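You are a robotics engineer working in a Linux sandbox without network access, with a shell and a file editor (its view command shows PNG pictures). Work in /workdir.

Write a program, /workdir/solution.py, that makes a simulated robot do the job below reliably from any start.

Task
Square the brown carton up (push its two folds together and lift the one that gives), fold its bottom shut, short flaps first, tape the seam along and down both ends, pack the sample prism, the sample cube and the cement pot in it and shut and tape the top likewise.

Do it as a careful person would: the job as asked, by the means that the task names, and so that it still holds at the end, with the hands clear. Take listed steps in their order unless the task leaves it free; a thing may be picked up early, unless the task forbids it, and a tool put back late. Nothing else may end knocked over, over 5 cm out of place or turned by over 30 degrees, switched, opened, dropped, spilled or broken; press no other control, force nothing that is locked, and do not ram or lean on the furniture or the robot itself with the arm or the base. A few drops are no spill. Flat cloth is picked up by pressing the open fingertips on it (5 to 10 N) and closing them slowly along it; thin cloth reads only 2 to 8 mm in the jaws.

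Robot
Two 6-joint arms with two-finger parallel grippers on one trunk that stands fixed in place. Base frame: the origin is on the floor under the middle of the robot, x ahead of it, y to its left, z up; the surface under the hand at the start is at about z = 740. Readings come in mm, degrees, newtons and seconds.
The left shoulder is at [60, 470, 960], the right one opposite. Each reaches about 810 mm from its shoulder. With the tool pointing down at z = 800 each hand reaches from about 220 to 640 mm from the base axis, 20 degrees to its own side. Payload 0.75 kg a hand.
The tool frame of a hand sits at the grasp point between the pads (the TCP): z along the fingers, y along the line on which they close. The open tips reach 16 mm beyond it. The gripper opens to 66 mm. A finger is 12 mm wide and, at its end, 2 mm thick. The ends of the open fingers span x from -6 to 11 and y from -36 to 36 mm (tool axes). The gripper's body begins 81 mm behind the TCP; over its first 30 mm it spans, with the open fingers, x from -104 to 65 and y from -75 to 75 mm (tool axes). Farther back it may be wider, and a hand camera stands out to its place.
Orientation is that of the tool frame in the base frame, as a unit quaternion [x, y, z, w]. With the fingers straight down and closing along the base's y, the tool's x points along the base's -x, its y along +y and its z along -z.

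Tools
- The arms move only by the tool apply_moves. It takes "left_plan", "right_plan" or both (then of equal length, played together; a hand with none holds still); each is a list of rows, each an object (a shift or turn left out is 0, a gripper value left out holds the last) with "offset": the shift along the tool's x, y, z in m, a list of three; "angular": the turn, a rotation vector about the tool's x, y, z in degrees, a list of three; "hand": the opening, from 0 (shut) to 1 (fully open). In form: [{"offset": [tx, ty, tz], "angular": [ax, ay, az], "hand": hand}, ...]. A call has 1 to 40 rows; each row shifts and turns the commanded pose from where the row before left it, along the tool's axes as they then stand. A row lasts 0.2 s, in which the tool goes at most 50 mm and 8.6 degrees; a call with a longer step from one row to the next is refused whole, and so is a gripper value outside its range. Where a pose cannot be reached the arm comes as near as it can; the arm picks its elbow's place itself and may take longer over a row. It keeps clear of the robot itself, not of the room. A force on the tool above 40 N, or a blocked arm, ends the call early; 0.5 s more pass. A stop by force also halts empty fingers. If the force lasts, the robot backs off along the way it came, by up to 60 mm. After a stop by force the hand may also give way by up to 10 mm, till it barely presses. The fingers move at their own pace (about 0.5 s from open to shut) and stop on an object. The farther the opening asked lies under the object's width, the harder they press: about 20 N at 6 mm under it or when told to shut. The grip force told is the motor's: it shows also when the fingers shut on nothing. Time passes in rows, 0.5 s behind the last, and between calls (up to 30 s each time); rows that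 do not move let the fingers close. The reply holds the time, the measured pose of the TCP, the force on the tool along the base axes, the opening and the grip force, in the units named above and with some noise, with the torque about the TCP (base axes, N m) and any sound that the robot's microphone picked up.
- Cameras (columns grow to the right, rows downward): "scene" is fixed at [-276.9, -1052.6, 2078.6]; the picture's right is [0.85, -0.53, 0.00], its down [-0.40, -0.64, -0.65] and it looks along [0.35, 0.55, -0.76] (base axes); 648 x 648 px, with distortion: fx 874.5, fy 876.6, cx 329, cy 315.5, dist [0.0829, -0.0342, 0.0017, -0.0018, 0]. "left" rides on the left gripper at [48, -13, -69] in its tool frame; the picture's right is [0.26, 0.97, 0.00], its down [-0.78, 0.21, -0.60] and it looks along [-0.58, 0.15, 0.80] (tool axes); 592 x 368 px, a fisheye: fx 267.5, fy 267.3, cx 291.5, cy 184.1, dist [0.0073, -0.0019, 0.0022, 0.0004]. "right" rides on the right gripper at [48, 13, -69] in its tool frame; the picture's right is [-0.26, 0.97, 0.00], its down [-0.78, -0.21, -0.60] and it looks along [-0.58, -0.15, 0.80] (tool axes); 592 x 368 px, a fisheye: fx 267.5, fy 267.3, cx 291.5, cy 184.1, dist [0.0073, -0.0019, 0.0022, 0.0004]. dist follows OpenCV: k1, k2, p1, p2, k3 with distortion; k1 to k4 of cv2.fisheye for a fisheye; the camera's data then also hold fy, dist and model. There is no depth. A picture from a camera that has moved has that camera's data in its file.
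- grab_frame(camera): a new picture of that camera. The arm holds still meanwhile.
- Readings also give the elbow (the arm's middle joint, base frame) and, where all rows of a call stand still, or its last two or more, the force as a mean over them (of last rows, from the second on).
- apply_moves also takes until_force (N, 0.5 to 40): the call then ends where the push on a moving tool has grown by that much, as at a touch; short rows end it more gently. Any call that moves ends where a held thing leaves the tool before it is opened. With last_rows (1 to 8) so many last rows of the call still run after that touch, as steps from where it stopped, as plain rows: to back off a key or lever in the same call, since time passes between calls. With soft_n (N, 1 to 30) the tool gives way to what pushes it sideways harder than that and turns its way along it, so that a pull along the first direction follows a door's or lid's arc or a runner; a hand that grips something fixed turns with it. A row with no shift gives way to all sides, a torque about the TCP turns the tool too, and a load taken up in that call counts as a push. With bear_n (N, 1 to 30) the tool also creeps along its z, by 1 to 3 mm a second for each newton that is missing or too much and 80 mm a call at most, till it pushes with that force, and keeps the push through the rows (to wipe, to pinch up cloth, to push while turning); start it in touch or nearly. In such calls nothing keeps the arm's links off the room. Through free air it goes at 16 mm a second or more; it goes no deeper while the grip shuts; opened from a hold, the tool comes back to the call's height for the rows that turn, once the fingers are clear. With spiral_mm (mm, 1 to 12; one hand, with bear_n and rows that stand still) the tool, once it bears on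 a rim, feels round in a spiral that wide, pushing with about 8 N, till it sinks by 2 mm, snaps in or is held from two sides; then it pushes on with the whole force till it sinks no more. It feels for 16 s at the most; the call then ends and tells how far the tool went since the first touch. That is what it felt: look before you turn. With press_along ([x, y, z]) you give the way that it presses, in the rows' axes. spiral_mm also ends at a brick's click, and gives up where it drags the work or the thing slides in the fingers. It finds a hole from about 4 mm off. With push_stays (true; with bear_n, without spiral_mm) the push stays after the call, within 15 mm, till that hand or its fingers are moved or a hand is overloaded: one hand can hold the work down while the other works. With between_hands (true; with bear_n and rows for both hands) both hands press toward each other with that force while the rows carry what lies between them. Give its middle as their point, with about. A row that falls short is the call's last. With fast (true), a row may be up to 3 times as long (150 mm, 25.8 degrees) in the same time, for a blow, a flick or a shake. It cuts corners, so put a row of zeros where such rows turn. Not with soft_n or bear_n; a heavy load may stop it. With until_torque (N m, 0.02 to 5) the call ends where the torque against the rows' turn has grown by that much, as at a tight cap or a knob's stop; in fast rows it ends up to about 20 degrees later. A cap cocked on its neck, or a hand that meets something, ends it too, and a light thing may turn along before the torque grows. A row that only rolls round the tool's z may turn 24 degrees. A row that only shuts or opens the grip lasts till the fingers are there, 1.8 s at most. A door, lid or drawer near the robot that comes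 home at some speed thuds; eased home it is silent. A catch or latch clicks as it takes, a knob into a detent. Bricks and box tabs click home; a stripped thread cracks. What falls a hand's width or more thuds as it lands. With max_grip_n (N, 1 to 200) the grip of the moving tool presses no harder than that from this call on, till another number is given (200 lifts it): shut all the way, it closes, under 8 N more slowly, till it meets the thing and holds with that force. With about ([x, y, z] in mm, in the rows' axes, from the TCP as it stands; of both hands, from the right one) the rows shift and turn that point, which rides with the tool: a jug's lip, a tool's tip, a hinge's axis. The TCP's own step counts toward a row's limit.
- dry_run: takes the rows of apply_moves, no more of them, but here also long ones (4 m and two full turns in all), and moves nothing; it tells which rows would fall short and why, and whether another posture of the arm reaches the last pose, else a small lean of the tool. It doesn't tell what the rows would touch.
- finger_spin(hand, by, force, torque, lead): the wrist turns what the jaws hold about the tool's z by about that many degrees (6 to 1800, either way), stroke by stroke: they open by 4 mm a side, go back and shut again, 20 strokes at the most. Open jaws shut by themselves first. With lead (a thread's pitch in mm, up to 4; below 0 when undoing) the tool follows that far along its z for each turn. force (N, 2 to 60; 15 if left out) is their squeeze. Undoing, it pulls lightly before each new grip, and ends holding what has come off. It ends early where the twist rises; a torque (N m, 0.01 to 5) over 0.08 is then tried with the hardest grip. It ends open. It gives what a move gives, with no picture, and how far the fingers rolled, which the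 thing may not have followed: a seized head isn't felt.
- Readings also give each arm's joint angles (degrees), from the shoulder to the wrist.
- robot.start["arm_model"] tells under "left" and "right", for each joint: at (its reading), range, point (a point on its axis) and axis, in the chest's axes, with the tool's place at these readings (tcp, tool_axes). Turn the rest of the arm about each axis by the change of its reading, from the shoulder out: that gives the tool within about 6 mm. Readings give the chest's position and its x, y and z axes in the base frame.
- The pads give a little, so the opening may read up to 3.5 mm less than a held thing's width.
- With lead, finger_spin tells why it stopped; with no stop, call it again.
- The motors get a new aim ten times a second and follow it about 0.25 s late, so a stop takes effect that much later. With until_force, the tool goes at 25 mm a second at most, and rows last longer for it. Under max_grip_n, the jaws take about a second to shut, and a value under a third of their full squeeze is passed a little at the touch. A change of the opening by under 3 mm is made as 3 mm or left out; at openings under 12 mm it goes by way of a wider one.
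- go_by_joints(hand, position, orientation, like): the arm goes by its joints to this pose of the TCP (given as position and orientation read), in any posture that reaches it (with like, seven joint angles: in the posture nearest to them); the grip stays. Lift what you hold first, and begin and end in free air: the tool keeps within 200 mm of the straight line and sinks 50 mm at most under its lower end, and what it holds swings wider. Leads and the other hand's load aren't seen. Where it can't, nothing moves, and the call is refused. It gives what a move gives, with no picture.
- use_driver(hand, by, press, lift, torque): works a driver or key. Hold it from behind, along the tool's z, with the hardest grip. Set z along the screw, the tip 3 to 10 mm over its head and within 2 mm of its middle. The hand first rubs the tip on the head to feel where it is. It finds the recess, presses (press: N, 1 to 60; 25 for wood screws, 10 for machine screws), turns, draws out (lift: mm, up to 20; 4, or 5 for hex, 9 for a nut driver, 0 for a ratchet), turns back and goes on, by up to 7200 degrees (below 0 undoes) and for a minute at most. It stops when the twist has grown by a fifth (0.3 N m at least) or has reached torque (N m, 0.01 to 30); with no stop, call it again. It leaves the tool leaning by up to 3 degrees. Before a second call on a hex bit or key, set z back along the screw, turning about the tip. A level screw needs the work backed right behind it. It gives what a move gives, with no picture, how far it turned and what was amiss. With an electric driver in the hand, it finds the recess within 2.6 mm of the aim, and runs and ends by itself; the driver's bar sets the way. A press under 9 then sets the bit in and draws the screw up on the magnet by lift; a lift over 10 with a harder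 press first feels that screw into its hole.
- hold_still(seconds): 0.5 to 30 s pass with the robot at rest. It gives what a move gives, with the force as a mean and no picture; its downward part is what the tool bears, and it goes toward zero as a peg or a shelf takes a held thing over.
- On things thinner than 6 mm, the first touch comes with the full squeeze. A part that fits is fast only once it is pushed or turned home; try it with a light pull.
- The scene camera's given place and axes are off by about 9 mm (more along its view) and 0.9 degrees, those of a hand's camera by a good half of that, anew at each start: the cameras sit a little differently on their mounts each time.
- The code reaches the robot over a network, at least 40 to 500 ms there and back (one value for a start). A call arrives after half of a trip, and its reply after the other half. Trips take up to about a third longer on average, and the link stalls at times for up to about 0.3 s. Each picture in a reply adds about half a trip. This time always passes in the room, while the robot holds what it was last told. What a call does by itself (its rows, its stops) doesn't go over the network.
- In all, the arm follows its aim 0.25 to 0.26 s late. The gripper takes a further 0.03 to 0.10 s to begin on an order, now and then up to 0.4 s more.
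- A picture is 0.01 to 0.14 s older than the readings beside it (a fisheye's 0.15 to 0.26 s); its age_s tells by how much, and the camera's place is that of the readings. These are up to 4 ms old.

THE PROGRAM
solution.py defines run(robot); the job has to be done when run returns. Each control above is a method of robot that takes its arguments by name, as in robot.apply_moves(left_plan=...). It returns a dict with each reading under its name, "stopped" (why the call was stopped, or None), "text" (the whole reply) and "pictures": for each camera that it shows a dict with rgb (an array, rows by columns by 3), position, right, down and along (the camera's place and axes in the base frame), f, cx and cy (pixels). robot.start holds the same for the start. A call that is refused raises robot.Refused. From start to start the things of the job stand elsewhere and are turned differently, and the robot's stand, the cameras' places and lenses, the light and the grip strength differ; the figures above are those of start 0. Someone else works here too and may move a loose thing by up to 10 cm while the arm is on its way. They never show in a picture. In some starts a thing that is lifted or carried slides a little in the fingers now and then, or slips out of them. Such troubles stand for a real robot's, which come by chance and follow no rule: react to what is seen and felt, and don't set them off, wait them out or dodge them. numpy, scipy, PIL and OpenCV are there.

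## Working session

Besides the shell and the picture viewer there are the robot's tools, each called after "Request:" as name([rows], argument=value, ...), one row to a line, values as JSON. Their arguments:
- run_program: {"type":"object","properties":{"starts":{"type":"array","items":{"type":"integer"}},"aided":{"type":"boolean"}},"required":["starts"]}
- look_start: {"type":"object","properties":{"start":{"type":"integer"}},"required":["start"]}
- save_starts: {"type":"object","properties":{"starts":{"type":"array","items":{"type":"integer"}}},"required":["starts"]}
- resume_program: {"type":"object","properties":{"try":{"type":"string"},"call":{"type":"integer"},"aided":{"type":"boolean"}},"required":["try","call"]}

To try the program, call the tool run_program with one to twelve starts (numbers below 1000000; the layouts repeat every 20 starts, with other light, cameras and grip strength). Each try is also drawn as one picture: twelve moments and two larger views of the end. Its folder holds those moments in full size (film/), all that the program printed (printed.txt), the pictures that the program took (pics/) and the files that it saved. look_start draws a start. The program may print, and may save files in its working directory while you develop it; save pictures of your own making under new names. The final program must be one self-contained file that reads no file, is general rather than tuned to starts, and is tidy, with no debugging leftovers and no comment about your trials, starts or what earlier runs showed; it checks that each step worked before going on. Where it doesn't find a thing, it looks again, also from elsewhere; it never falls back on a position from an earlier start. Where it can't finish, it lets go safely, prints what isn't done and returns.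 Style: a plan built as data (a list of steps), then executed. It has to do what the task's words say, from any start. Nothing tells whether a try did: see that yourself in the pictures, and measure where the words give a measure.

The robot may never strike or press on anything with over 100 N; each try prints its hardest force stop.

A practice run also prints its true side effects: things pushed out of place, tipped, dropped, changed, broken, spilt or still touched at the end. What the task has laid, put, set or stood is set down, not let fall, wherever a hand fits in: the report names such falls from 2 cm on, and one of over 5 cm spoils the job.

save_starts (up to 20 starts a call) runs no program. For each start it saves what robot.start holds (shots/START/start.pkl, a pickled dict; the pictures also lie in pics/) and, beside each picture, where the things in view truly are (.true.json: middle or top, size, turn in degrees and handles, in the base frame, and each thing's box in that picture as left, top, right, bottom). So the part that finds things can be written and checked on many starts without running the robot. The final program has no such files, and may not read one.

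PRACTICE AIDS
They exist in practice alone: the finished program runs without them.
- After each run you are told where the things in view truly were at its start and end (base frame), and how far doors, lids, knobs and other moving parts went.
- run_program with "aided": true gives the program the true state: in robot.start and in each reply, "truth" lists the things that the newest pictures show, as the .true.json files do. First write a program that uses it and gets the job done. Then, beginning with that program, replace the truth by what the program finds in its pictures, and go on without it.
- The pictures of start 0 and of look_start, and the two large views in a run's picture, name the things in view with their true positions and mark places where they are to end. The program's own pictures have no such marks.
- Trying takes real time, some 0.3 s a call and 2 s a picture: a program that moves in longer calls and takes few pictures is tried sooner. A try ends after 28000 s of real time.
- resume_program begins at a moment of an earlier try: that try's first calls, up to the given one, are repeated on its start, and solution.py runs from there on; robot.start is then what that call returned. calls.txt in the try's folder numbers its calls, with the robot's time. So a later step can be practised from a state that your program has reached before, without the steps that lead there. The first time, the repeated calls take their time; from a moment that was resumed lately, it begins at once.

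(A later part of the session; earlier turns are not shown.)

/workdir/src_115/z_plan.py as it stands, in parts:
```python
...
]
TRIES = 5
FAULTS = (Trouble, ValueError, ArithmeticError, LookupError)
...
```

```bash
cd /workdir; cat src/h_tape.py
```

```text
# ---------------------------------------------------------------------------------------- tape

GUN_PINCH, GUN_WEIGHT = vec(-76, -17, 27), 4.0          # where the pads take the handle
HANGING_X = 470.0                                       # from here on a gun that slips falls clear of the platform
PINCH_POINT = vec(2, 0, 12)                             # about which the gun swings in a light grip, in the tool frame
# A seat: how far the gun has swung, rocked and twisted between the pads, its shift toward one of them,
# and where along and across the handle they pinch it.
SEAT = vec(22.5, 0, 0, 0, -80, 28)


def gun_hold(seat):
    """The gun's pose in the tool frame, for one seat or many."""
    swing, rock, twist, shift, along, across = np.moveaxis(seat, -1, 0)
    pinched = np.stack([along, np.full_like(along, HANDLE[1]), across], -1)
    return pose(PINCH_POINT + shift[..., None] * Y, spin(1, swing - 90) @ spin(2, rock) @ spin(0, twist)) @ pose(-pinched)


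def hold_gun(job, seat):
    job.seat, hold = seat, gun_hold(seat)
    job.holds["right"] = ("tape gun", hold)
    job.right.load, job.right.contact = (GUN_WEIGHT, apply(hold, GUN_CENTRE)), apply(hold, ROLLER)
    job.right.cargo = np.column_stack([apply(hold, GUN_BALLS[:, :3]), GUN_BALLS[:, 3]])


def fit_seat(job, seats, sigma):
    """Measures how the gun sits in the hand, beginning with the best of some seats; tells whether it is seen there."""
    views, tool = [job.look("right"), job.look("scene", cargo=False)], job.right.tool()
    if job.right.width < 12:
        raise Trouble("the tape gun has left the hand")
    middle = tool @ gun_hold(seats.mean(0))
    glossy = apply(middle, HANDLE + np.linspace(20, -60, 5)[:, None] * X)
    views[0].hiding = np.column_stack([glossy, np.full(5, 17)])
    for used, least in ((views, 0.38), (views[:1], 0.48)):
        seat = seats[sweep(used, HELD_GUN.at(middle), tool @ gun_hold(seats) @ inv(middle), 1.5)]
        found = fit(used, lambda x: HELD_GUN.at(tool @ gun_hold(seat + x)), sigma, step=4, slack=1)
        if found.share > least and found.count > 20:
            hold_gun(job, seat + found.x)
            truth_gun(job, found)  #dev
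            return True
        log('  unseen', len(used), found.count, found.share)  #dev
    return False


def sight_gun(job):
    """Measures the seat of a gun that may have slid anywhere between the pads; tells whether it is seen."""
    return fit_seat(job, SEAT + grid(span(16, 2), span(7, 1.4), (0,), (0,), span(20, 4), span(5, 5)), (4, 4, 0.3, 0.5, 4, 2))


def measure_gun(job):
    if not sight_gun(job):
        raise Trouble("the tape gun is not seen in the hand")


def follow_gun(job):
    """Measures how far the gun has swung and rocked between the fingers, as it does under load."""
    seats = job.seat * (1, 0, 0, 0, 1, 1) + grid(span(5, 1), span(13, 1), *[(0,)] * 4)
    if not fit_seat(job, seats, (3, 4, 0.3, 0.5, 2, 0.5)):
        measure_gun(job)


def roomiest(job, ways):
    """Of several lists of poses for the right hand at the gun, the one that has the most room and leans least."""
    def rating(way):
        q = job.right.joints(np.array(way))
        if not easy(q).all() or np.abs(np.diff(q, axis=0)).max() > 150:
            return -1e3
        room = job.clearance("right", q, ignore=("gun", "table")).min()
        return min(room, 20) - 30 * way[0][2, 2] - 0.01 * np.abs(q[0] - HOME).sum()

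    return max(ways, key=rating)


def sweep_gun(job, start, way, push=NONE):
    """Leads the shut right fingertips from a point along a way."""
    hands = [pointing(start, heading(angle), dip) for angle in range(0, 360, 30) for dip in (88, 75, 62)]
    above, T, end = roomiest(job, [[shifted(T, 100 * Z), T, shifted(T, way)] for T in hands])
    job.grip("right", 0)
    job.travel("right", above)
    job.move(speed=8, right=[shifted(T, 8 * Z), (T, push * Z), (end, push), end, shifted(end, 100 * Z)])
    job.gun = None


def way_home(job):
    return (apply(job.gun_home, GUN_CENTRE) - apply(job.gun, GUN_CENTRE)) * (1, 1, 0)


def topple_gun(job):
    """Tips the gun over by the top of its roll: onto its plate, unless that takes it far from its first place."""
    way = -job.gun[:3, 2] * (-1 if way_home(job) @ job.gun[:3, 2] > 120 else 1)
    sweep_gun(job, apply(job.gun, ROLL) + 52 * Z + 6 * way, 58 * way, way - 7 * Z)


def drag_gun(job):
    """Draws the gun toward its first place, with the fingertips on its roll."""
    way, top = way_home(job), apply(job.gun, GUN_CENTRE) * (1, 1, 0) + (TABLE + 57) * Z
    sweep_gun(job, top, unit(way) * min(110, norm(way)), 3 * unit(way) - 8 * Z)


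def lower_gun(job):
    """Takes a leaning gun by its handle, draws it off what it leans on and lets it down."""
    grip, head = apply(job.gun, (GUN_PINCH[0], *HANDLE[1:])), apply(job.gun, ROLLER)
    toward, way = unit(job.gun[:3, 0] * (1, 1, 0)), way_home(job)
    way = unit(way) * np.clip(norm(way), 130, 200)
    flat = (head + way - norm(head - grip) * toward) * (1, 1, 0) + (TABLE + 45) * Z
    stops = [grip + 90 * Z, grip, grip + 10 * Z, grip + 10 * Z + way, flat]
    above, *stops = roomiest(job, [[pointing(stop, sign * toward, dip, at=PINCH_POINT) for stop in stops]
                                   for sign in (1, -1) for dip in (90, 75, 60, 45)])
    job.grip("right", 1)
    job.travel("right", above)
    job.move(speed=8, rest=2, right=stops[0])
    job.grip("right", 0, 12)
    job.gun = None
    job.move(speed=8, rest=2, right=stops[1:])
    job.grip("right", 1)
    job.shift("right", 120 * Z, speed=15)


def over_gun(job, place, height=0, dip=90):
    """The right hand over the handle of a gun that lies flat, turned as far toward its line as the wrist goes."""
    pinch, toward = apply(place, GUN_PINCH) + height * Z, unit(place[:3, 0] * (1, 1, 0)) * np.sign(place[2, 2])
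    hands = [pointing(pinch, spin(2, turn) @ toward, dip, at=PINCH_POINT) for turn in (0, 4, -4, 8, -8, 11, -11)]
    return next((T for T in hands if easy(job.right.joints(T))), hands[0])


def holding_gun_up(job, place, dip=90):
    """The right hand high enough for the gun to hang, and so far out that it would fall clear of the platform."""
    toward = unit(place[:3, 0] * (1, 1, 0)) * np.sign(place[2, 2])
    ahead = np.clip((HANGING_X - apply(place, GUN_PINCH)[0]) / toward[0], 0, 160) if min(toward[0], place[2, 2]) > 0.5 else 0
    return shifted(over_gun(job, place, 275, dip), ahead * toward)


def see_gun(job, reach):
    """Measures the gun from the right hand above it; forgets its place if it is not seen there."""
    scene, hand = job.look("scene"), job.look("right")
    place, found = fit_on_table([scene, hand], GUN, job.gun, reach)
    if found.share < 0.55:
        place, found = fit_on_table([hand], GUN, job.gun, reach)
    truth_place('blue tape gun', place, found)  #dev
    job.gun = place if found.share > 0.5 and found.count > 30 else None


def come_to_gun(job):
    """Takes the open right hand over the gun's handle, after bringing the gun to lie flat and within reach."""
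    def handy():
        q = job.right.joints(np.array([over_gun(job, job.gun), holding_gun_up(job, job.gun)]))
        log('  handy', easy(q), job.clearance("right", q, ignore=("gun", "table")))  #dev
        return easy(q).all() and job.clearance("right", q, ignore=("gun", "table")).min() > 4

    for _ in range(8):
        if job.gun is None:
            job.find_gun()
        if not lies_level(job.gun):
            lower_gun(job)
        elif abs(job.gun[2, 2]) < 0.5:
            topple_gun(job)
        elif not handy() and norm(way_home(job)) > 40:
            drag_gun(job)
        else:
            before = job.gun
            job.grip("right", 1)
            job.travel("right", over_gun(job, before, 110))
            see_gun(job, 14)
            if job.gun is not None and gap(job.gun, before)[0] < 10:
                return
    raise Trouble("the tape gun does not stay in its place")


def take_gun(job):
    """Lifts the gun in a light grip, so that it swings down, leans the hand and grips hard."""
    come_to_gun(job)
    place = job.gun
    T, trim = over_gun(job, place), job.settle("right", over_gun(job, place, 28)) * (1, 1, 0)
    T = shifted(T, job.feel("right", shifted(T, trim + (TABLE - apply(T, FINGERTIP)[2]) * Z)) * Z)
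    job.settle("right", T)
    job.grip("right", 0, 12)
    width = job.grip("right", 0, 12)
    log('  gun width', width)  #dev
    if abs(width - 21) > 6:
        raise Trouble("the hand has missed the tape gun")
    job.gun = None
    hold_gun(job, SEAT * (0, 1, 1, 1, 1, 1))
    job.move(speed=10, right=holding_gun_up(job, place))
    job.travel("right", holding_gun_up(job, job.gun_home))
    hold_gun(job, SEAT)
    job.move(turn=3, rest=3, right=holding_gun_up(job, job.gun_home, 55))
    job.grip("right", 0)
    sight_gun(job)


# The roller's way: its place along the seam and above the carton's middle, the gun's pitch, the push along the seam
# and down, how far that push rocks the gun in the fingers (as last seen, if not given), and a shift aside.
WALL, FIRM = 135.5, 6.3                                 # the roller's place on an end wall; the rock at which the pads hold
TO_START = ((-156, 70, -68), (-156, 40, -78), (-156, 15, -86), (-138, 15, -86))
UP_START = ((15, -86), (28, -82), (40, -78), (50, -74))    # height and pitch; the push is what the tape needs to take
OVER_START = ((-WALL, 57, -70, 2, 0, 5), (-WALL, 66, -66, 0.5, 0, 2), (-122, 74, -63), (-108, 72, -62))
FIRST_STRETCH = ((-108, 68, -62, 0.7, 5, 0.7), (-104, 68, -62, 1, 8, 3.3), (-88, 68, -62, 1, 10, 5.5), (-68, 68, -63, 1, 10, FIRM))
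ALONG_SEAM = ((-40, 67, -62, 1, 10, FIRM), (0, 67, -60, 1, 10, FIRM), (40, 67, -58, 1, 9, FIRM), (75, 68, -52, 0.5, 7, FIRM),
              (100, 68, -45, 0.5, 5.5, FIRM), (112, 68, -38, 0.5, 4.5, 6))
OVER_END = ((114, 69, -35, 0, 3, 4), (116, 69, -35, 0, 1.5, 1), (120, 72, -35, 0, 0, -1.5), (139, 68, -35))
DOWN_END = tuple((WALL, height, -35, -5.5, 0, -FIRM, -4) for height in (36, 26, 15))
CUT = ((WALL, 4, -35, -5.5, 0, -FIRM, -4), *((WALL, 4, pitch, -3.2, 0, -FIRM, -4) for pitch in (-42, -50, -57)),
       (170, 2, -50))


def roller_at(job, along, height, pitch, forward=0, down=0, rock=None, aside=0):
    """The right hand's pose and push for the roller at a place over the carton; less steep if out of reach."""
    frame, seat = job.carton.frame, job.seat.copy()
    seat[1] = seat[1] if rock is None else rock

    def hand(less):
        R = frame[:3, :3] @ spin(1, 180 + pitch + less) @ spin(0, -90)
        return pose(apply(frame, (along, aside, height)) - R @ ROLLER, R) @ inv(gun_hold(seat))

    return job.right.within_reach(hand), forward * job.carton.along - down * Z


def roll(job, waypoints, speed=5):
    """Leads the roller through waypoints; gives the sounds heard: "rip" as tape runs off, "snap" as it parts."""
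    job.heard.clear()
    for waypoint in waypoints:
        job.move(speed=speed, turn=2, rest=2, right=roller_at(job, *waypoint))
        follow_gun(job)
        truth_roller(job, waypoint)  #dev
    return set(job.heard)


def stick_tape(job, height, pitch, least):
    """Presses the roller on the left wall, harder and harder, till tape runs off; gives a push that keeps it running."""
    for push in np.arange(least, 9):
        if "rip" in roll(job, [(-WALL, height, pitch, push, 0, FIRM)], 4):
            return max(push + 0.5, 4.5)
    raise Trouble("the tape does not take on the carton's end")


def climb_start_wall(job):
    """Sticks the tape's end on the left wall and rolls it up to the edge; gives the sounds heard on the way."""
    push = stick_tape(job, *UP_START[0], 3)
    job.glance_at_carton("left")
    heard = roll(job, [(-WALL, *stop, push, 0, FIRM) for stop in UP_START[1:3]])
    if "rip" not in heard:
        push = stick_tape(job, *UP_START[2], push + 1)
    return heard | roll(job, [(-WALL, *UP_START[3], push, 0, FIRM)])


def roller_place(job):
    return apply(inv(job.carton.frame), job.right.tip)


def meet_end_wall(job):
    """Brings the roller onto the right wall below its edge, on which it would ride up; gives the sounds heard."""
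    heard = set()
    for height in (46, 40, 34):
        heard |= roll(job, [(141, height + 2, -35), (WALL, height, -35, -2.5, 0, -3.5, -2), (WALL, height, -35, -4.5, 0, -6, -4)], 4)
        if roller_place(job)[2] < TOP - 6:
            return heard
    raise Trouble("the roller does not get over the carton's edge")


def press_beside_seam(job):
    """Moves the left fingertips out of the gun's way, to keep the carton from sliding."""
    beside = FOLD_NEAR._replace(offset=-20, radius=24)
    T, job.pressing = job.left.goal, False
    job.move(speed=8, left=[(T, -3 * Z), shifted(T, 14 * Z - 10 * job.carton.frame[:3, 1]),
                            on_flap(job, "left", beside, 90, above=16)[0], on_flap(job, "left", beside, 90, 14)])


def tape_seam(job):
    """Lays one strip up the left wall, along the seam and down the right wall, and cuts it."""
    near = shifted(job.right.goal, (job.carton.frame[0, 3] + 20 - job.right.tip[0]) * X + 50 * Z)
    job.move(speed=20, turn=4, right=[near, roller_at(job, 250, 100, -65, aside=60)])
    measure_gun(job)
    job.move(speed=20, turn=4, right=[roller_at(job, 60, 100, -55, aside=80), roller_at(job, -150, 100, -60, aside=60)])
    job.move(speed=5, left=(job.left.goal, job.left.push - 2.5 * Z))
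    measure_gun(job)
    roll(job, TO_START, 8)
    heard = climb_start_wall(job) | roll(job, OVER_START + FIRST_STRETCH)
    press_beside_seam(job)
    job.glance_at_carton("left")
    heard |= roll(job, ALONG_SEAM) | roll(job, OVER_END, 4) | meet_end_wall(job) | roll(job, DOWN_END, 4)
    cut = "snap" in roll(job, CUT, 5)
    job.move(speed=8, left=[(job.left.goal, -2 * Z), shifted(job.left.goal, 25 * Z), shifted(job.left.goal, 90 * Z)])
    if "snap" in heard or not cut:
        raise Trouble("the tape has not gone on in one strip")


def bare_places(carton, views):
    """The places along the seam and down the end walls that have the hue of the card beside them, and no gloss."""
    places = [(along, TOP, Z) for along in span(108, 18)]
    places += [(end * (HALF_LONG + BOARD), TOP - depth, end * carton.along) for end in (-1, 1) for depth in (12, 22, 32)]
    band, bare = span(14, 2), []
    for along, height, outward in places:
        points, contrasts = apply(carton.frame, grid((along,), np.r_[band, band / 2 - 44, band / 2 + 44], (height,))), []
        for view in views:
            if view.sees(points).all() and unit(view.T[:3, 3] - points[0]) @ outward > 0.2:
                brown, grey = (np.median(view.sample(tint, view.project(points)).reshape(3, -1), 1) for tint in ("brown", "grey"))
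                contrasts.append(np.abs(brown[0] - brown[1:]).min() + 2 * max(grey[0] - grey[1:].max(), 0))
        log('  tape', along, height, np.round(100 * np.array(contrasts)))  #dev
        if contrasts and max(contrasts) < 0.045:
            bare.append((along, height))
    return bare


def check_tape(job):
    """Looks at the strip from above and from both ends."""
    frame = job.carton.frame
    for side in SIDES:
        job.grip(side, 1)
    above = job.look_at("right", apply(frame, (-50, 0, TOP)), apply(frame, (30, 0, TOP + 220)))
    for side, end in reversed(SIGN.items()):
        job.face(side, apply(frame, (90 * end, 0, TOP)), apply(frame, (290 * end, 0, TOP + 130)))
    views = job.measure_carton(*SIDES)
    if job.carton.shows_open(views, job.gun):
        raise Trouble("the tape does not hold the flaps")
    if bare_places(job.carton, views + [above]):
        raise Trouble("the tape does not run all the way")


def lay_gun_down(job):
    """Stands the gun on its roller end at its first place and lets it swing flat in a light grip."""
    home, hold = job.gun_home, job.holds["right"][1]
    foot, grip = ROLLER * (1, 1, 0), apply(inv(hold), PINCH_POINT)

    def gun(pitch):
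        return home @ pose(foot) @ pose(NONE, spin(1, pitch)) @ pose(-foot - 12 * sind(pitch) * X)

    def hand(pitch, dip):
        return pointing(apply(gun(pitch), grip), home[:3, 0], dip, at=PINCH_POINT)

    along, _, height = roller_place(job)
    if along < WALL + 20:
        job.move(speed=15, turn=3, right=[roller_at(job, stop, 110, -60, aside=70) for stop in np.linspace(along, 280, 3)])
    elif along < 240:
        job.move(speed=8, turn=2, right=roller_at(job, 300, height + 10, -50))
    upright, dip = gun(72) @ inv(hold), 72 - atand(hold[0, 0], hold[2, 0])
    level_with = shifted(upright, (job.right.goal[0, 3] - upright[0, 3]) * X + 60 * Z)
    job.move(speed=20, turn=4, right=[level_with, shifted(upright, 45 * Z)])
    job.move(speed=6, rest=2, right=upright)
    job.right.load = (GUN_WEIGHT / 2, PINCH_POINT)
    job.grip("right", 0, 12)
    job.move(speed=7, turn=3, right=[hand(72 * (1 - t), dip + (90 - dip) * min(1, 1.3 * t)) for t in np.linspace(0.15, 1, 8)])
    job.forget_hold("right")
    job.gun = home
    job.move(rest=2, right=job.right.goal)
    job.grip("right", 1)
    job.shift("right", 120 * Z, speed=15)


def put_gun_back(job):
    """Lays the gun down, and anew if it does not lie as it did at first."""
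    for _ in range(3):
        if "right" in job.holds:
            lay_gun_down(job)
            see_gun(job, 28)
        if job.gun is None:
            job.find_gun()
        distance, angle = gap(job.gun, job.gun_home)
        if distance < 38 and angle < 20:
            return
        take_gun(job)
    raise Trouble("the tape gun does not come to lie in its place")
```

View /workdir/runs/115_start62/film.png

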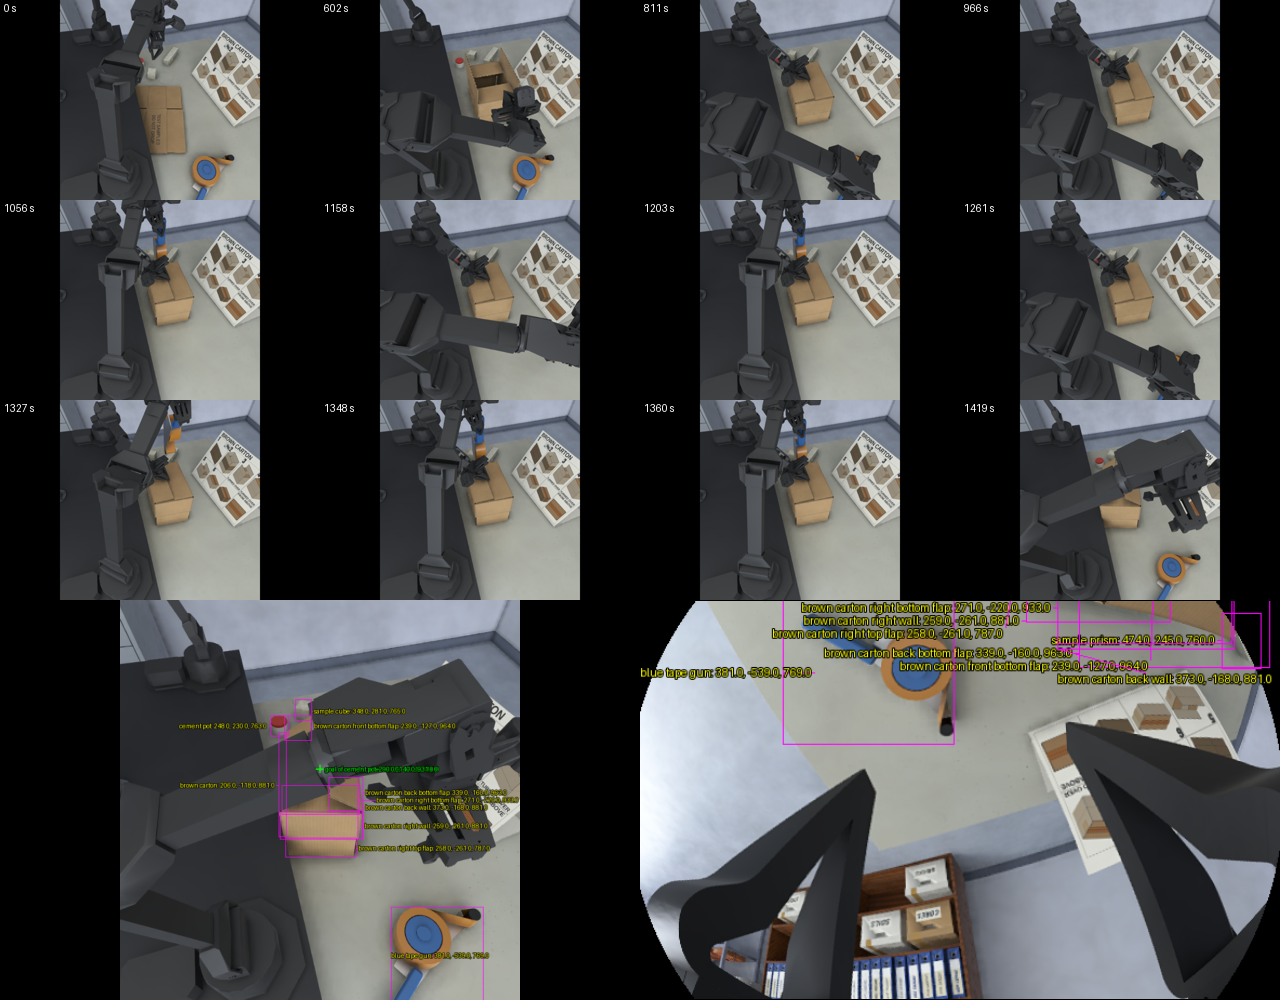

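```bash
cd /workdir && sed -i 's/^TRIES = 5/TRIES = 5/' src/z_plan.py && dev/build until "gun back" && echo "TRIES = 2" >> solution.py; grep -n "force stop\|hardest" runs/115_start62/printed.txt | head -3; sed -n 1,400p src/e_job.py
```

```text
# ------------------------------------------------------------------------------ what is known

GOODS_PLANE = TopView((190, 760), (-200, 440), 3)
# Where the cameras look for the goods and for the gun, and from above where.
GOODS_OUTLOOKS = (((320, 20), (300, 50)), ((310, 230), (290, 240)), ((530, 240), (480, 260)),
                  ((560, 50), (470, 120)), ((430, 140), (390, 170)))
GUN_OUTLOOKS = (((450, -560), (400, -500)), ((450, -620), (400, -700)))
FALLEN_GUN_OUTLOOKS = (((260, -470), (400, -560)), ((340, -330), (350, -480)))


class Job(Rig):
    """The rig with what is known of the things."""

    def __init__(self, robot):
        super().__init__(robot)
        self.left, self.right = self.arms.values()
        self.unknown = {}                               # regions in which things may stand unseen
        self.edges = None                               # the table's least x and greatest y
        self.carton = None
        self.places = {}                                # of the goods on the table
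        self.packed = {}                                # of the goods in the carton, in its base's frame
        self.gun = self.gun_home = None                 # where the gun lies, and where it lay at first
        self.holds = {}                                 # of held things, in the tool frame
        self.seat = None                                # how the held gun sits between the pads
        self.turning = None                             # the other stance that the carton may have while it is turned
        self.pressing = False                           # whether the left hand holds the long flaps shut

    def obstacles(self):
        boxes = {**super().obstacles(), **self.unknown}
        boxes.update({good.name: good.solid.bounds(self.places[good.name]) for good in GOODS if good.name in self.places})
        if self.carton:
            boxes["carton"] = self.carton.bounds
        if self.gun is not None:
            boxes["gun"] = GUN.bounds(self.gun)
        return boxes

    def forget_hold(self, side):
        arm = self.arms[side]
        arm.load, arm.contact, arm.cargo = (0.0, NONE), FINGERTIP, np.zeros((0, 4))
        del self.holds[side]

    def spot(self, stance):
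        """The base pose at which both arms can work on the carton in a stance."""
        x = np.clip(self.edges[0] + 85, 332, 345)
        if stance == "lying":
            gun, half = GUN.bounds(self.gun_home)
            return level(x, np.clip(gun[1, 3] + np.abs(gun[1, :3]) @ half + 355, -140, -70), TABLE, -90)
        return level(x, -130, TABLE, -90) if stance == "bottom up" else level(x - 3, -80, TABLE, -90)

    def tour(self, side, outlooks, attempt, height=1065):
        """Pictures of the table from above; each further attempt looks from other places."""
        aside = 70 * min(attempt, 1) * heading(100 + 130 * attempt)
        if attempt:
            self.go_home(side)
        views = [self.look("scene")]
        for target, wish in outlooks:
            try:
                views.append(self.look_at(side, vec(*target, TABLE), vec(*wish, height) + aside))
            except Trouble:
                continue
        return views

    def find_goods(self, goods):
        for good in goods:
            self.places.pop(good.name, None)
        self.unknown["low"] = (pose((500, 0, TABLE)), vec(500, 900, 60))
        for attempt in range(3):
            views = self.tour("left", GOODS_OUTLOOKS, attempt)
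            self.edges = self.edges or find_table_edges(views)
            for good in goods:
                others = [(other, self.places[other.name]) for other in GOODS if other.name in self.places]
                if good.name not in self.places and (place := find_good(views, good, GOODS_PLANE, others)) is not None:
                    self.places[good.name] = place
                    truth_place(good.name, place)  #dev
            missing = [good.name for good in goods if good.name not in self.places]
            if not missing:
                del self.unknown["low"]
                return
        raise Trouble(f"the {' and the '.join(missing)} cannot be found")

    def find_gun(self):
        self.grip("right", 1)
        fallen = self.gun_home is not None
        for attempt in range(3):
            views = self.tour("right", GUN_OUTLOOKS + FALLEN_GUN_OUTLOOKS * fallen, attempt, 1065 + 45 * fallen)
            place = find_gun(views, fallen)
            if place is not None and box_distance(*self.carton.bounds, apply(place, ROLL)) > 0:
                self.gun = place
                truth_place('blue tape gun', place)  #dev
                return
        raise Trouble("the tape gun cannot be found")

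    def measure_carton(self, *hands, guesses=None):
        """Measures the carton with the scene camera and the cameras of hands, as they stand; gives the pictures."""
        views = [self.look(camera) for camera in ("scene",) + hands]
        best, rating, share = None, 0, 0
        for reach in (18, 130):
            for guess in guesses or [self.carton]:
                carton, found = guess.fitted(views, reach)
                truth_carton(carton, found, reach, hands)  #dev
                expected = not guesses and gap(carton.frame, guess.frame)[0] < 8
                found = found._replace(share=found.share + 0.1 * expected)
                if found.count > 25 and merit(found, 0.58) > 1.05 * rating:
                    best, rating, share = carton, merit(found, 0.58), found.share
            if share > 0.78:
                break
        if best is None:
            raise Trouble("the carton is not to be seen as expected")
        self.carton = best
        return views

    def glance_at_carton(self, *hands):
        """Measures a carton that a hand holds in its place, if enough of it is in sight."""
        with suppress(Trouble):
            self.measure_carton(*hands)

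    def look_round_carton(self, sides=SIDES, guesses=None):
        """Measures the carton from well above its ends."""
        centre = (guesses or [self.carton])[0].frame[:3, 3]
        for attempt in range(2):
            for side in sides:
                self.face(side, centre, centre + (60 * attempt, -(230 - 70 * attempt) * SIGN[side], 300))
            try:
                return self.measure_carton(*sides, guesses=guesses)
            except Trouble:
                if attempt:
                    raise

    def approach(self, poses, opening=0, wrist_up=False):
        """Takes hands to poses(carton), and measures the carton from there until it stays as expected."""
        for _ in range(3):
            before, targets = self.carton.frame, poses(self.carton)
            for side, T in targets.items():
                if opening is not None and abs(self.arms[side].width / 66 - opening) > 0.1:
                    self.grip(side, opening)
                self.travel(side, T, wrist_up)
            try:
                self.measure_carton(*targets)
            except Trouble:
                self.look_round_carton(tuple(targets))
                continue
            distance, angle = gap(before, self.carton.frame)
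            if distance < 15 and angle < 6:
                return
        raise Trouble("the carton does not stay in its place")

    def carton_centred(self, slack=1.0):
        distance, angle = gap(self.carton.base, self.spot(self.carton.stance))
        return distance < 27 * slack and angle < 10 * slack

    def approach_at_spot(self, poses, opening=0):
        self.approach(poses, opening)
        if not self.carton_centred(1.5):
            raise Trouble("the carton has been moved off its spot")


def calibrate(job):
    """Finds the flat carton, and by many looks at it the errors of arms and cameras."""
    job.unknown["beyond"] = (pose((650, 0, 870)), vec(200, 900, 140))
    for side, arm in job.arms.items():
        job.swing(side, np.maximum(arm.q - (0, 12, 0, 0, 0, 0), LIMITS[:, 0] + 5))
    job.go_home()
    views = [job.look("scene")]
    for side in SIDES:
        views.append(job.look_at(side, vec(380, -180 - 60 * SIGN[side], TABLE), vec(300, -180 - 150 * SIGN[side], 1180)))
        job.go_home(side)
    sheet = find_sheet(views[:1] * 2 + views)
    far = apply(sheet, grid((-120, 290), (142,), (0,)))[:, 0].max()
    job.unknown = {"beyond": (pose((far + 300, -250, 870)), vec(300, 350, 140)), "low": (pose((500, 0, TABLE)), vec(500, 900, 60))}
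    calibration = Calibration(job, sheet)
    for view in views:
        calibration.add(calibration.update(view))
    for side in SIDES:
        sights = 0
        for q in itertools.islice(calibration.postures(side), 18):
            try:
                job.travel(side, q)
            except Trouble:
                continue
            sights += calibration.add(job.look(side))
            if sights == 10:
                break
        job.go_home(side)
        if sights < 6:
            raise Trouble(f"the {side} camera has too few sights of the carton")
    calibration.add(job.look("scene"))
    agreement = calibration.agreement()  #dev
    kept = calibration.weed()
    log('agreement', agreement.min(), agreement.mean(), len(agreement), 'errors', job.left.errors, job.right.errors, calibration.x[36:])  #dev
    if not (kept[0] and kept[-1] and kept.mean() > 0.85):
        raise Trouble("the sights of the carton disagree")
    job.carton, job.margin = Carton(calibration.sheet), 18.0
    truth_carton(job.carton)  #dev


def survey(job):
    job.find_goods(GOODS)
    job.go_home("left")
    job.find_gun()
    job.gun_home = job.gun
    job.go_home("right")
```

Request:
run_program(starts=[62,63,71,65], aided=true)

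```text
start 62: the program ran to its end; ended at 1016 s after 651 calls; force stops 0; side effects: none; picture: runs/116_start62/film.png
truly, at the start (base frame, mm): brown carton middle [282.0, -102.0, 742.0], turned -107.0 degrees; sample prism middle [474.0, 245.0, 760.0], turned 47.0 degrees; brown carton inside top [234.0, -88.0, 828.0], turned -107.0 degrees; sample cube middle [303.0, 107.0, 765.0], turned -111.0 degrees; cement pot middle [248.0, 230.0, 763.0], turned 139.0 degrees; brown carton left wall middle [292.0, -68.0, 749.0], turned to 2.0 degrees (shut 90.0, open 0.0); brown carton left bottom flap middle [201.0, -41.0, 749.0], turned to 0.0 degrees (shut 90.0, open 0.0); brown carton left top flap middle [383.0, -95.0, 749.0], turned to 0.0 degrees (shut 90.0, open 0.0); brown carton front bottom flap middle [187.0, -74.0, 742.0], turned to 0.0 degrees (shut 90.0, open 0.0); brown carton front top flap middle [376.0, -130.0, 742.0], turned to 0.0 degrees (shut 90.0, open 0.0); brown carton back wall middle [233.0, -265.0, 752.0], turned to 178.0 degrees (shut 90.0, open 0.0); brown carton back bottom flap middle [139.0, -237.0, 752.0], turned to 0.0 degrees (shut 90.0, open 0.0); brown carton back top flap middle [328.0, -293.0, 752.0], turned to 0.0 degrees (shut 90.0, open 0.0); brown carton right wall middle [223.0, -299.0, 745.0], turned to 2.0 degrees (shut 90.0, open 0.0); brown carton right top flap middle [314.0, -325.0, 745.0], turned to -0.0 degrees (shut 90.0, open 0.0)
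truly, at the end (base frame, mm): brown carton middle [228.0, -151.0, 881.0], turned -94.0 degrees; sample prism middle [474.0, 245.0, 760.0], turned 47.0 degrees; brown carton inside top [315.0, -157.0, 931.0], turned -94.0 degrees; sample cube middle [349.0, 280.0, 765.0], turned -125.0 degrees; cement pot middle [248.0, 230.0, 763.0], turned 139.0 degrees; brown carton right bottom flap middle [310.0, -239.0, 933.0], turned to 90.1 degrees (shut 90.0, open 0.0); brown carton right wall middle [306.0, -282.0, 881.0], turned to 87.7 degrees (shut 90.0, open 0.0); brown carton back bottom flap middle [366.0, -167.0, 963.0], turned to 53.4 degrees (shut 90.0, open 0.0); brown carton front bottom flap middle [262.0, -153.0, 964.0], turned to 50.8 degrees (shut 90.0, open 0.0); blue tape gun middle [382.0, -538.0, 769.0], turned 33.0 degrees; brown carton back wall middle [401.0, -170.0, 881.0], turned to 92.3 degrees (shut 90.0, open 0.0); brown carton right top flap middle [306.0, -282.0, 787.0], turned to 0.0 degrees (shut 90.0, open 0.0); brown carton left bottom flap middle [319.0, -82.0, 933.0], turned to 90.1 degrees (shut 90.0, open 0.0)
truly, parts that move: brown carton left wall turns from 90 (shut) to 0 (open) degrees: 2 at the start, 2 to 133.9 on the way, 87.7 at the end; brown carton left bottom flap turns from 90 (shut) to 0 (open) degrees: 0 at the start, 0 to 160.2 on the way, 90.1 at the end; brown carton left top flap turns from 90 (shut) to 0 (open) degrees: 0 at the start, 0 to 0 on the way, 0 at the end; brown carton front bottom flap turns from 90 (shut) to 0 (open) degrees: 0 at the start, 0 to 87.8 on the way, 50.8 at the end; brown carton front top flap turns from 90 (shut) to 0 (open) degrees: 0 at the start, -0.7 to 3.6 on the way, 1.6 at the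 end; brown carton back wall turns from 90 (shut) to 0 (open) degrees: 178 at the start, 46.1 to 178 on the way, 92.3 at the end; brown carton back bottom flap turns from 90 (shut) to 0 (open) degrees: 0 at the start, 0 to 90.3 on the way, 53.4 at the end; brown carton back top flap turns from 90 (shut) to 0 (open) degrees: 0 at the start, -2.4 to 1.3 on the way, -1.4 at the end
tape bottom: the tape does not take on the carton's end
tape bottom: the tape does not take on the carton's end
not done: tape bottom; gun back; check bottom; turn upright; centre top; pack prism; pack cube; pack pot; shut top; take gun again; tape top; gun back again; check top; hands clear

start 63: the program ran to its end; ended at 1235 s after 697 calls; force stops 0; side effects: none; picture: runs/116_start63/film.png
truly, at the start (base frame, mm): brown carton middle [285.0, -77.0, 742.0], turned -86.0 degrees; sample prism middle [542.0, 85.0, 760.0], turned -36.0 degrees; brown carton inside top [236.0, -81.0, 828.0], turned -86.0 degrees; sample cube middle [298.0, 110.0, 765.0], turned -45.0 degrees; cement pot middle [366.0, 203.0, 763.0], turned 167.0 degrees; brown carton back wall middle [296.0, -247.0, 752.0], turned to 178.0 degrees (shut 90.0, open 0.0); brown carton back top flap middle [395.0, -241.0, 752.0], turned to 0.0 degrees (shut 90.0, open 0.0); brown carton left wall middle [283.0, -42.0, 749.0], turned to 2.0 degrees (shut 90.0, open 0.0); brown carton front top flap middle [384.0, -71.0, 742.0], turned to 0.0 degrees (shut 90.0, open 0.0); brown carton left top flap middle [378.0, -36.0, 749.0], turned to 0.0 degrees (shut 90.0, open 0.0); brown carton back bottom flap middle [198.0, -253.0, 752.0], turned to 0.0 degrees (shut 90.0, open 0.0); brown carton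 front bottom flap middle [187.0, -84.0, 742.0], turned to 0.0 degrees (shut 90.0, open 0.0); brown carton left bottom flap middle [188.0, -49.0, 749.0], turned to 0.0 degrees (shut 90.0, open 0.0)
truly, at the end (base frame, mm): brown carton middle [201.0, -134.0, 881.0], turned -102.0 degrees; sample prism middle [464.0, 180.0, 760.0], turned -125.0 degrees; brown carton inside top [285.0, -152.0, 931.0], turned -102.0 degrees; sample cube middle [527.0, 123.0, 765.0], turned -36.0 degrees; cement pot middle [367.0, 271.0, 763.0], turned 135.0 degrees; brown carton right bottom flap middle [270.0, -232.0, 933.0], turned to 90.5 degrees (shut 90.0, open 0.0); brown carton right wall middle [260.0, -274.0, 881.0], turned to 87.8 degrees (shut 90.0, open 0.0); brown carton back bottom flap middle [335.0, -169.0, 963.0], turned to 53.4 degrees (shut 90.0, open 0.0); brown carton front bottom flap middle [234.0, -141.0, 963.0], turned to 52.4 degrees (shut 90.0, open 0.0); brown carton back wall middle [369.0, -176.0, 881.0], turned to 92.2 degrees (shut 90.0, open 0.0); blue tape gun middle [452.0, -563.0, 769.0], turned 13.0 degrees; brown carton right top flap middle [260.0, -274.0, 787.0], turned to -0.0 degrees (shut 90.0, open 0.0)
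truly, parts that move: brown carton back wall turns from 90 (shut) to 0 (open) degrees: 178 at the start, 45.6 to 178 on the way, 92.2 at the end; brown carton back top flap turns from 90 (shut) to 0 (open) degrees: 0 at the start, -1.5 to 0.9 on the way, -1.4 at the end; brown carton left wall turns from 90 (shut) to 0 (open) degrees: 2 at the start, 2 to 134.4 on the way, 87.8 at the end; brown carton front top flap turns from 90 (shut) to 0 (open) degrees: 0 at the start, -0.1 to 3.1 on the way, 1.8 at the end; brown carton left top flap turns from 90 (shut) to 0 (open) degrees: 0 at the start, 0 to 0 on the way, 0 at the end; brown carton back bottom flap turns from 90 (shut) to 0 (open) degrees: 0 at the start, 0 to 90.3 on the way, 53.4 at the end; brown carton front bottom flap turns from 90 (shut) to 0 (open) degrees: 0 at the start, 0 to 90.3 on the way, 52.4 at the end; brown carton left bottom flap turns from 90 (shut) to 0 (open) degrees: 0 at the start, 0 to 160.4 on the way, 90.7 at the end
tape bottom: the tape does not take on the carton's end
centre bottom: stopped in row 9 (right hand): the held thing left the tool
tape bottom: the tape does not take on the carton's end
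not done: tape bottom; gun back; check bottom; turn upright; centre top; pack prism; pack cube; pack pot; shut top; take gun again; tape top; gun back again; check top; hands clear

start 71: the program ran to its end; ended at 875 s after 646 calls; force stops 0; side effects: sp gun is still touched; picture: runs/116_start71/film.png
truly, at the start (base frame, mm): brown carton middle [428.0, -152.0, 742.0], turned -99.0 degrees; sample prism middle [659.0, 99.0, 760.0], turned 51.0 degrees; brown carton inside top [379.0, -144.0, 828.0], turned -99.0 degrees; sample cube middle [403.0, 93.0, 765.0], turned 10.0 degrees; cement pot middle [538.0, 189.0, 763.0], turned 44.0 degrees; brown carton back wall middle [402.0, -320.0, 752.0], turned to 178.0 degrees (shut 90.0, open 0.0); brown carton back bottom flap middle [304.0, -304.0, 752.0], turned to 0.0 degrees (shut 90.0, open 0.0); brown carton back top flap middle [500.0, -335.0, 752.0], turned to 0.0 degrees (shut 90.0, open 0.0); brown carton left wall middle [434.0, -117.0, 749.0], turned to 2.0 degrees (shut 90.0, open 0.0); brown carton front bottom flap middle [330.0, -136.0, 742.0], turned to 0.0 degrees (shut 90.0, open 0.0); brown carton left bottom flap middle [340.0, -102.0, 749.0], turned to 0.0 degrees (shut 90.0, open 0.0); brown carton front top flap middle [526.0, -167.0, 742.0], turned to 0.0 degrees (shut 90.0, open 0.0); brown carton left top flap middle [527.0, -132.0, 749.0], turned to 0.0 degrees (shut 90.0, open 0.0); blue tape gun middle [431.0, -580.0, 769.0], turned 10.0 degrees
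truly, at the end (base frame, mm): brown carton middle [252.0, -128.0, 881.0], turned -90.0 degrees; sample prism middle [483.0, 205.0, 760.0], turned 52.0 degrees; brown carton inside top [338.0, -128.0, 931.0], turned -90.0 degrees; sample cube middle [538.0, 124.0, 765.0], turned 55.0 degrees; cement pot middle [597.0, 280.0, 763.0], turned 28.0 degrees; brown carton front bottom flap middle [295.0, -128.0, 937.0], turned to 90.3 degrees (shut 90.0, open 0.0); blue tape gun middle [337.0, -354.0, 1027.0], turned 91.0 degrees; brown carton left bottom flap middle [337.0, -51.0, 933.0], turned to 90.6 degrees (shut 90.0, open 0.0); brown carton back bottom flap middle [382.0, -132.0, 937.0], turned to 89.9 degrees (shut 90.0, open 0.0); brown carton right bottom flap middle [340.0, -209.0, 933.0], turned to 90.3 degrees (shut 90.0, open 0.0); brown carton left wall middle [338.0, -8.0, 881.0], turned to 88.3 degrees (shut 90.0, open 0.0); brown carton right wall middle [339.0, -252.0, 881.0], turned to 88.3 degrees (shut 90.0, open 0.0); brown carton back wall middle [425.0, -132.0, 881.0], turned to 91.7 degrees (shut 90.0, open 0.0); brown carton front top flap middle [252.0, -128.0, 783.0], turned to 0.5 degrees (shut 90.0, open 0.0); brown carton left top flap middle [338.0, -8.0, 787.0], turned to 0.0 degrees (shut 90.0, open 0.0); brown carton right top flap middle [339.0, -252.0, 787.0], turned to -0.0 degrees (shut 90.0, open 0.0)
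truly, parts that move: brown carton back wall turns from 90 (shut) to 0 (open) degrees: 178 at the start, 45.8 to 178 on the way, 91.7 at the end; brown carton back bottom flap turns from 90 (shut) to 0 (open) degrees: 0 at the start, 0 to 90.3 on the way, 89.9 at the end; brown carton back top flap turns from 90 (shut) to 0 (open) degrees: 0 at the start, -1.6 to 0.7 on the way, 0.4 at the end; brown carton left wall turns from 90 (shut) to 0 (open) degrees: 2 at the start, 2 to 134.2 on the way, 88.3 at the end; brown carton front bottom flap turns from 90 (shut) to 0 (open) degrees: 0 at the start, 0 to 90.3 on the way, 90.3 at the end; brown carton left bottom flap turns from 90 (shut) to 0 (open) degrees: 0 at the start, 0 to 159.7 on the way, 90.6 at the end; brown carton front top flap turns from 90 (shut) to 0 (open) degrees: 0 at the start, -0.2 to 2.8 on the way, 0.5 at the end; brown carton left top flap turns from 90 (shut) to 0 (open) degrees: 0 at the start, 0 to 0 on the way, 0 at the end
make room: the sample cube is no longer under the hand

start 65: the program ran to its end; ended at 992 s after 661 calls; force stops 0; side effects: sp gun is still touched; picture: runs/116_start65/film.png
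truly, at the start (base frame, mm): brown carton middle [286.0, -157.0, 742.0], turned -66.0 degrees; sample prism middle [571.0, 40.0, 760.0], turned -162.0 degrees; brown carton inside top [240.0, -177.0, 828.0], turned -66.0 degrees; sample cube middle [393.0, 43.0, 765.0], turned 62.0 degrees; cement pot middle [323.0, 146.0, 763.0], turned -66.0 degrees; brown carton back wall middle [354.0, -313.0, 752.0], turned to 178.0 degrees (shut 90.0, open 0.0); brown carton back top flap middle [444.0, -273.0, 752.0], turned to 0.0 degrees (shut 90.0, open 0.0); brown carton back bottom flap middle [263.0, -352.0, 752.0], turned to 0.0 degrees (shut 90.0, open 0.0); brown carton left wall middle [272.0, -125.0, 749.0], turned to 2.0 degrees (shut 90.0, open 0.0); brown carton front top flap middle [376.0, -117.0, 742.0], turned to 0.0 degrees (shut 90.0, open 0.0); brown carton left top flap middle [359.0, -87.0, 749.0], turned to 0.0 degrees (shut 90.0, open 0.0); brown carton front bottom flap middle [195.0, -197.0, 742.0], turned to 0.0 degrees (shut 90.0, open 0.0); brown carton left bottom flap middle [185.0, -163.0, 749.0], turned to 0.0 degrees (shut 90.0, open 0.0); blue tape gun middle [441.0, -537.0, 769.0], turned 8.0 degrees; leaflet middle [724.0, -284.0, 873.0], turned -89.0 degrees
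truly, at the end (base frame, mm): brown carton middle [248.0, -129.0, 881.0], turned -90.0 degrees; sample prism middle [528.0, 257.0, 760.0], turned 140.0 degrees; brown carton inside top [335.0, -129.0, 931.0], turned -90.0 degrees; sample cube middle [447.0, 219.0, 765.0], turned 57.0 degrees; cement pot middle [328.0, 269.0, 763.0], turned 0.0 degrees; brown carton front bottom flap middle [291.0, -129.0, 937.0], turned to 90.3 degrees (shut 90.0, open 0.0); blue tape gun middle [328.0, -352.0, 1028.0], turned 90.0 degrees; brown carton left bottom flap middle [334.0, -53.0, 932.0], turned to 91.2 degrees (shut 90.0, open 0.0); brown carton back bottom flap middle [378.0, -134.0, 937.0], turned to 89.8 degrees (shut 90.0, open 0.0); brown carton right bottom flap middle [335.0, -210.0, 933.0], turned to 90.5 degrees (shut 90.0, open 0.0); brown carton left wall middle [336.0, -10.0, 881.0], turned to 88.5 degrees (shut 90.0, open 0.0); brown carton right wall middle [334.0, -253.0, 881.0], turned to 88.5 degrees (shut 90.0, open 0.0); brown carton back wall middle [421.0, -134.0, 881.0], turned to 91.5 degrees (shut 90.0, open 0.0); brown carton front top flap middle [248.0, -129.0, 783.0], turned to 0.3 degrees (shut 90.0, open 0.0); brown carton left top flap middle [336.0, -10.0, 787.0], turned to 0.0 degrees (shut 90.0, open 0.0); brown carton right top flap middle [334.0, -253.0, 787.0], turned to 0.0 degrees (shut 90.0, open 0.0)
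truly, parts that move: brown carton back wall turns from 90 (shut) to 0 (open) degrees: 178 at the start, 46.1 to 178 on the way, 91.5 at the end; brown carton back top flap turns from 90 (shut) to 0 (open) degrees: 0 at the start, -1.7 to 0.6 on the way, -1.6 at the end; brown carton back bottom flap turns from 90 (shut) to 0 (open) degrees: 0 at the start, 0 to 90.4 on the way, 89.8 at the end; brown carton left wall turns from 90 (shut) to 0 (open) degrees: 2 at the start, 2 to 133.9 on the way, 88.5 at the end; brown carton front top flap turns from 90 (shut) to 0 (open) degrees: 0 at the start, 0 to 3.1 on the way, 0.3 at the end; brown carton left top flap turns from 90 (shut) to 0 (open) degrees: 0 at the start, 0 to 0 on the way, 0 at the end; brown carton front bottom flap turns from 90 (shut) to 0 (open) degrees: 0 at the start, 0 to 90.3 on the way, 90.3 at the end; brown carton left bottom flap turns from 90 (shut) to 0 (open) degrees: 0 at the start, 0 to 160 on the way, 91.2 at the end
```

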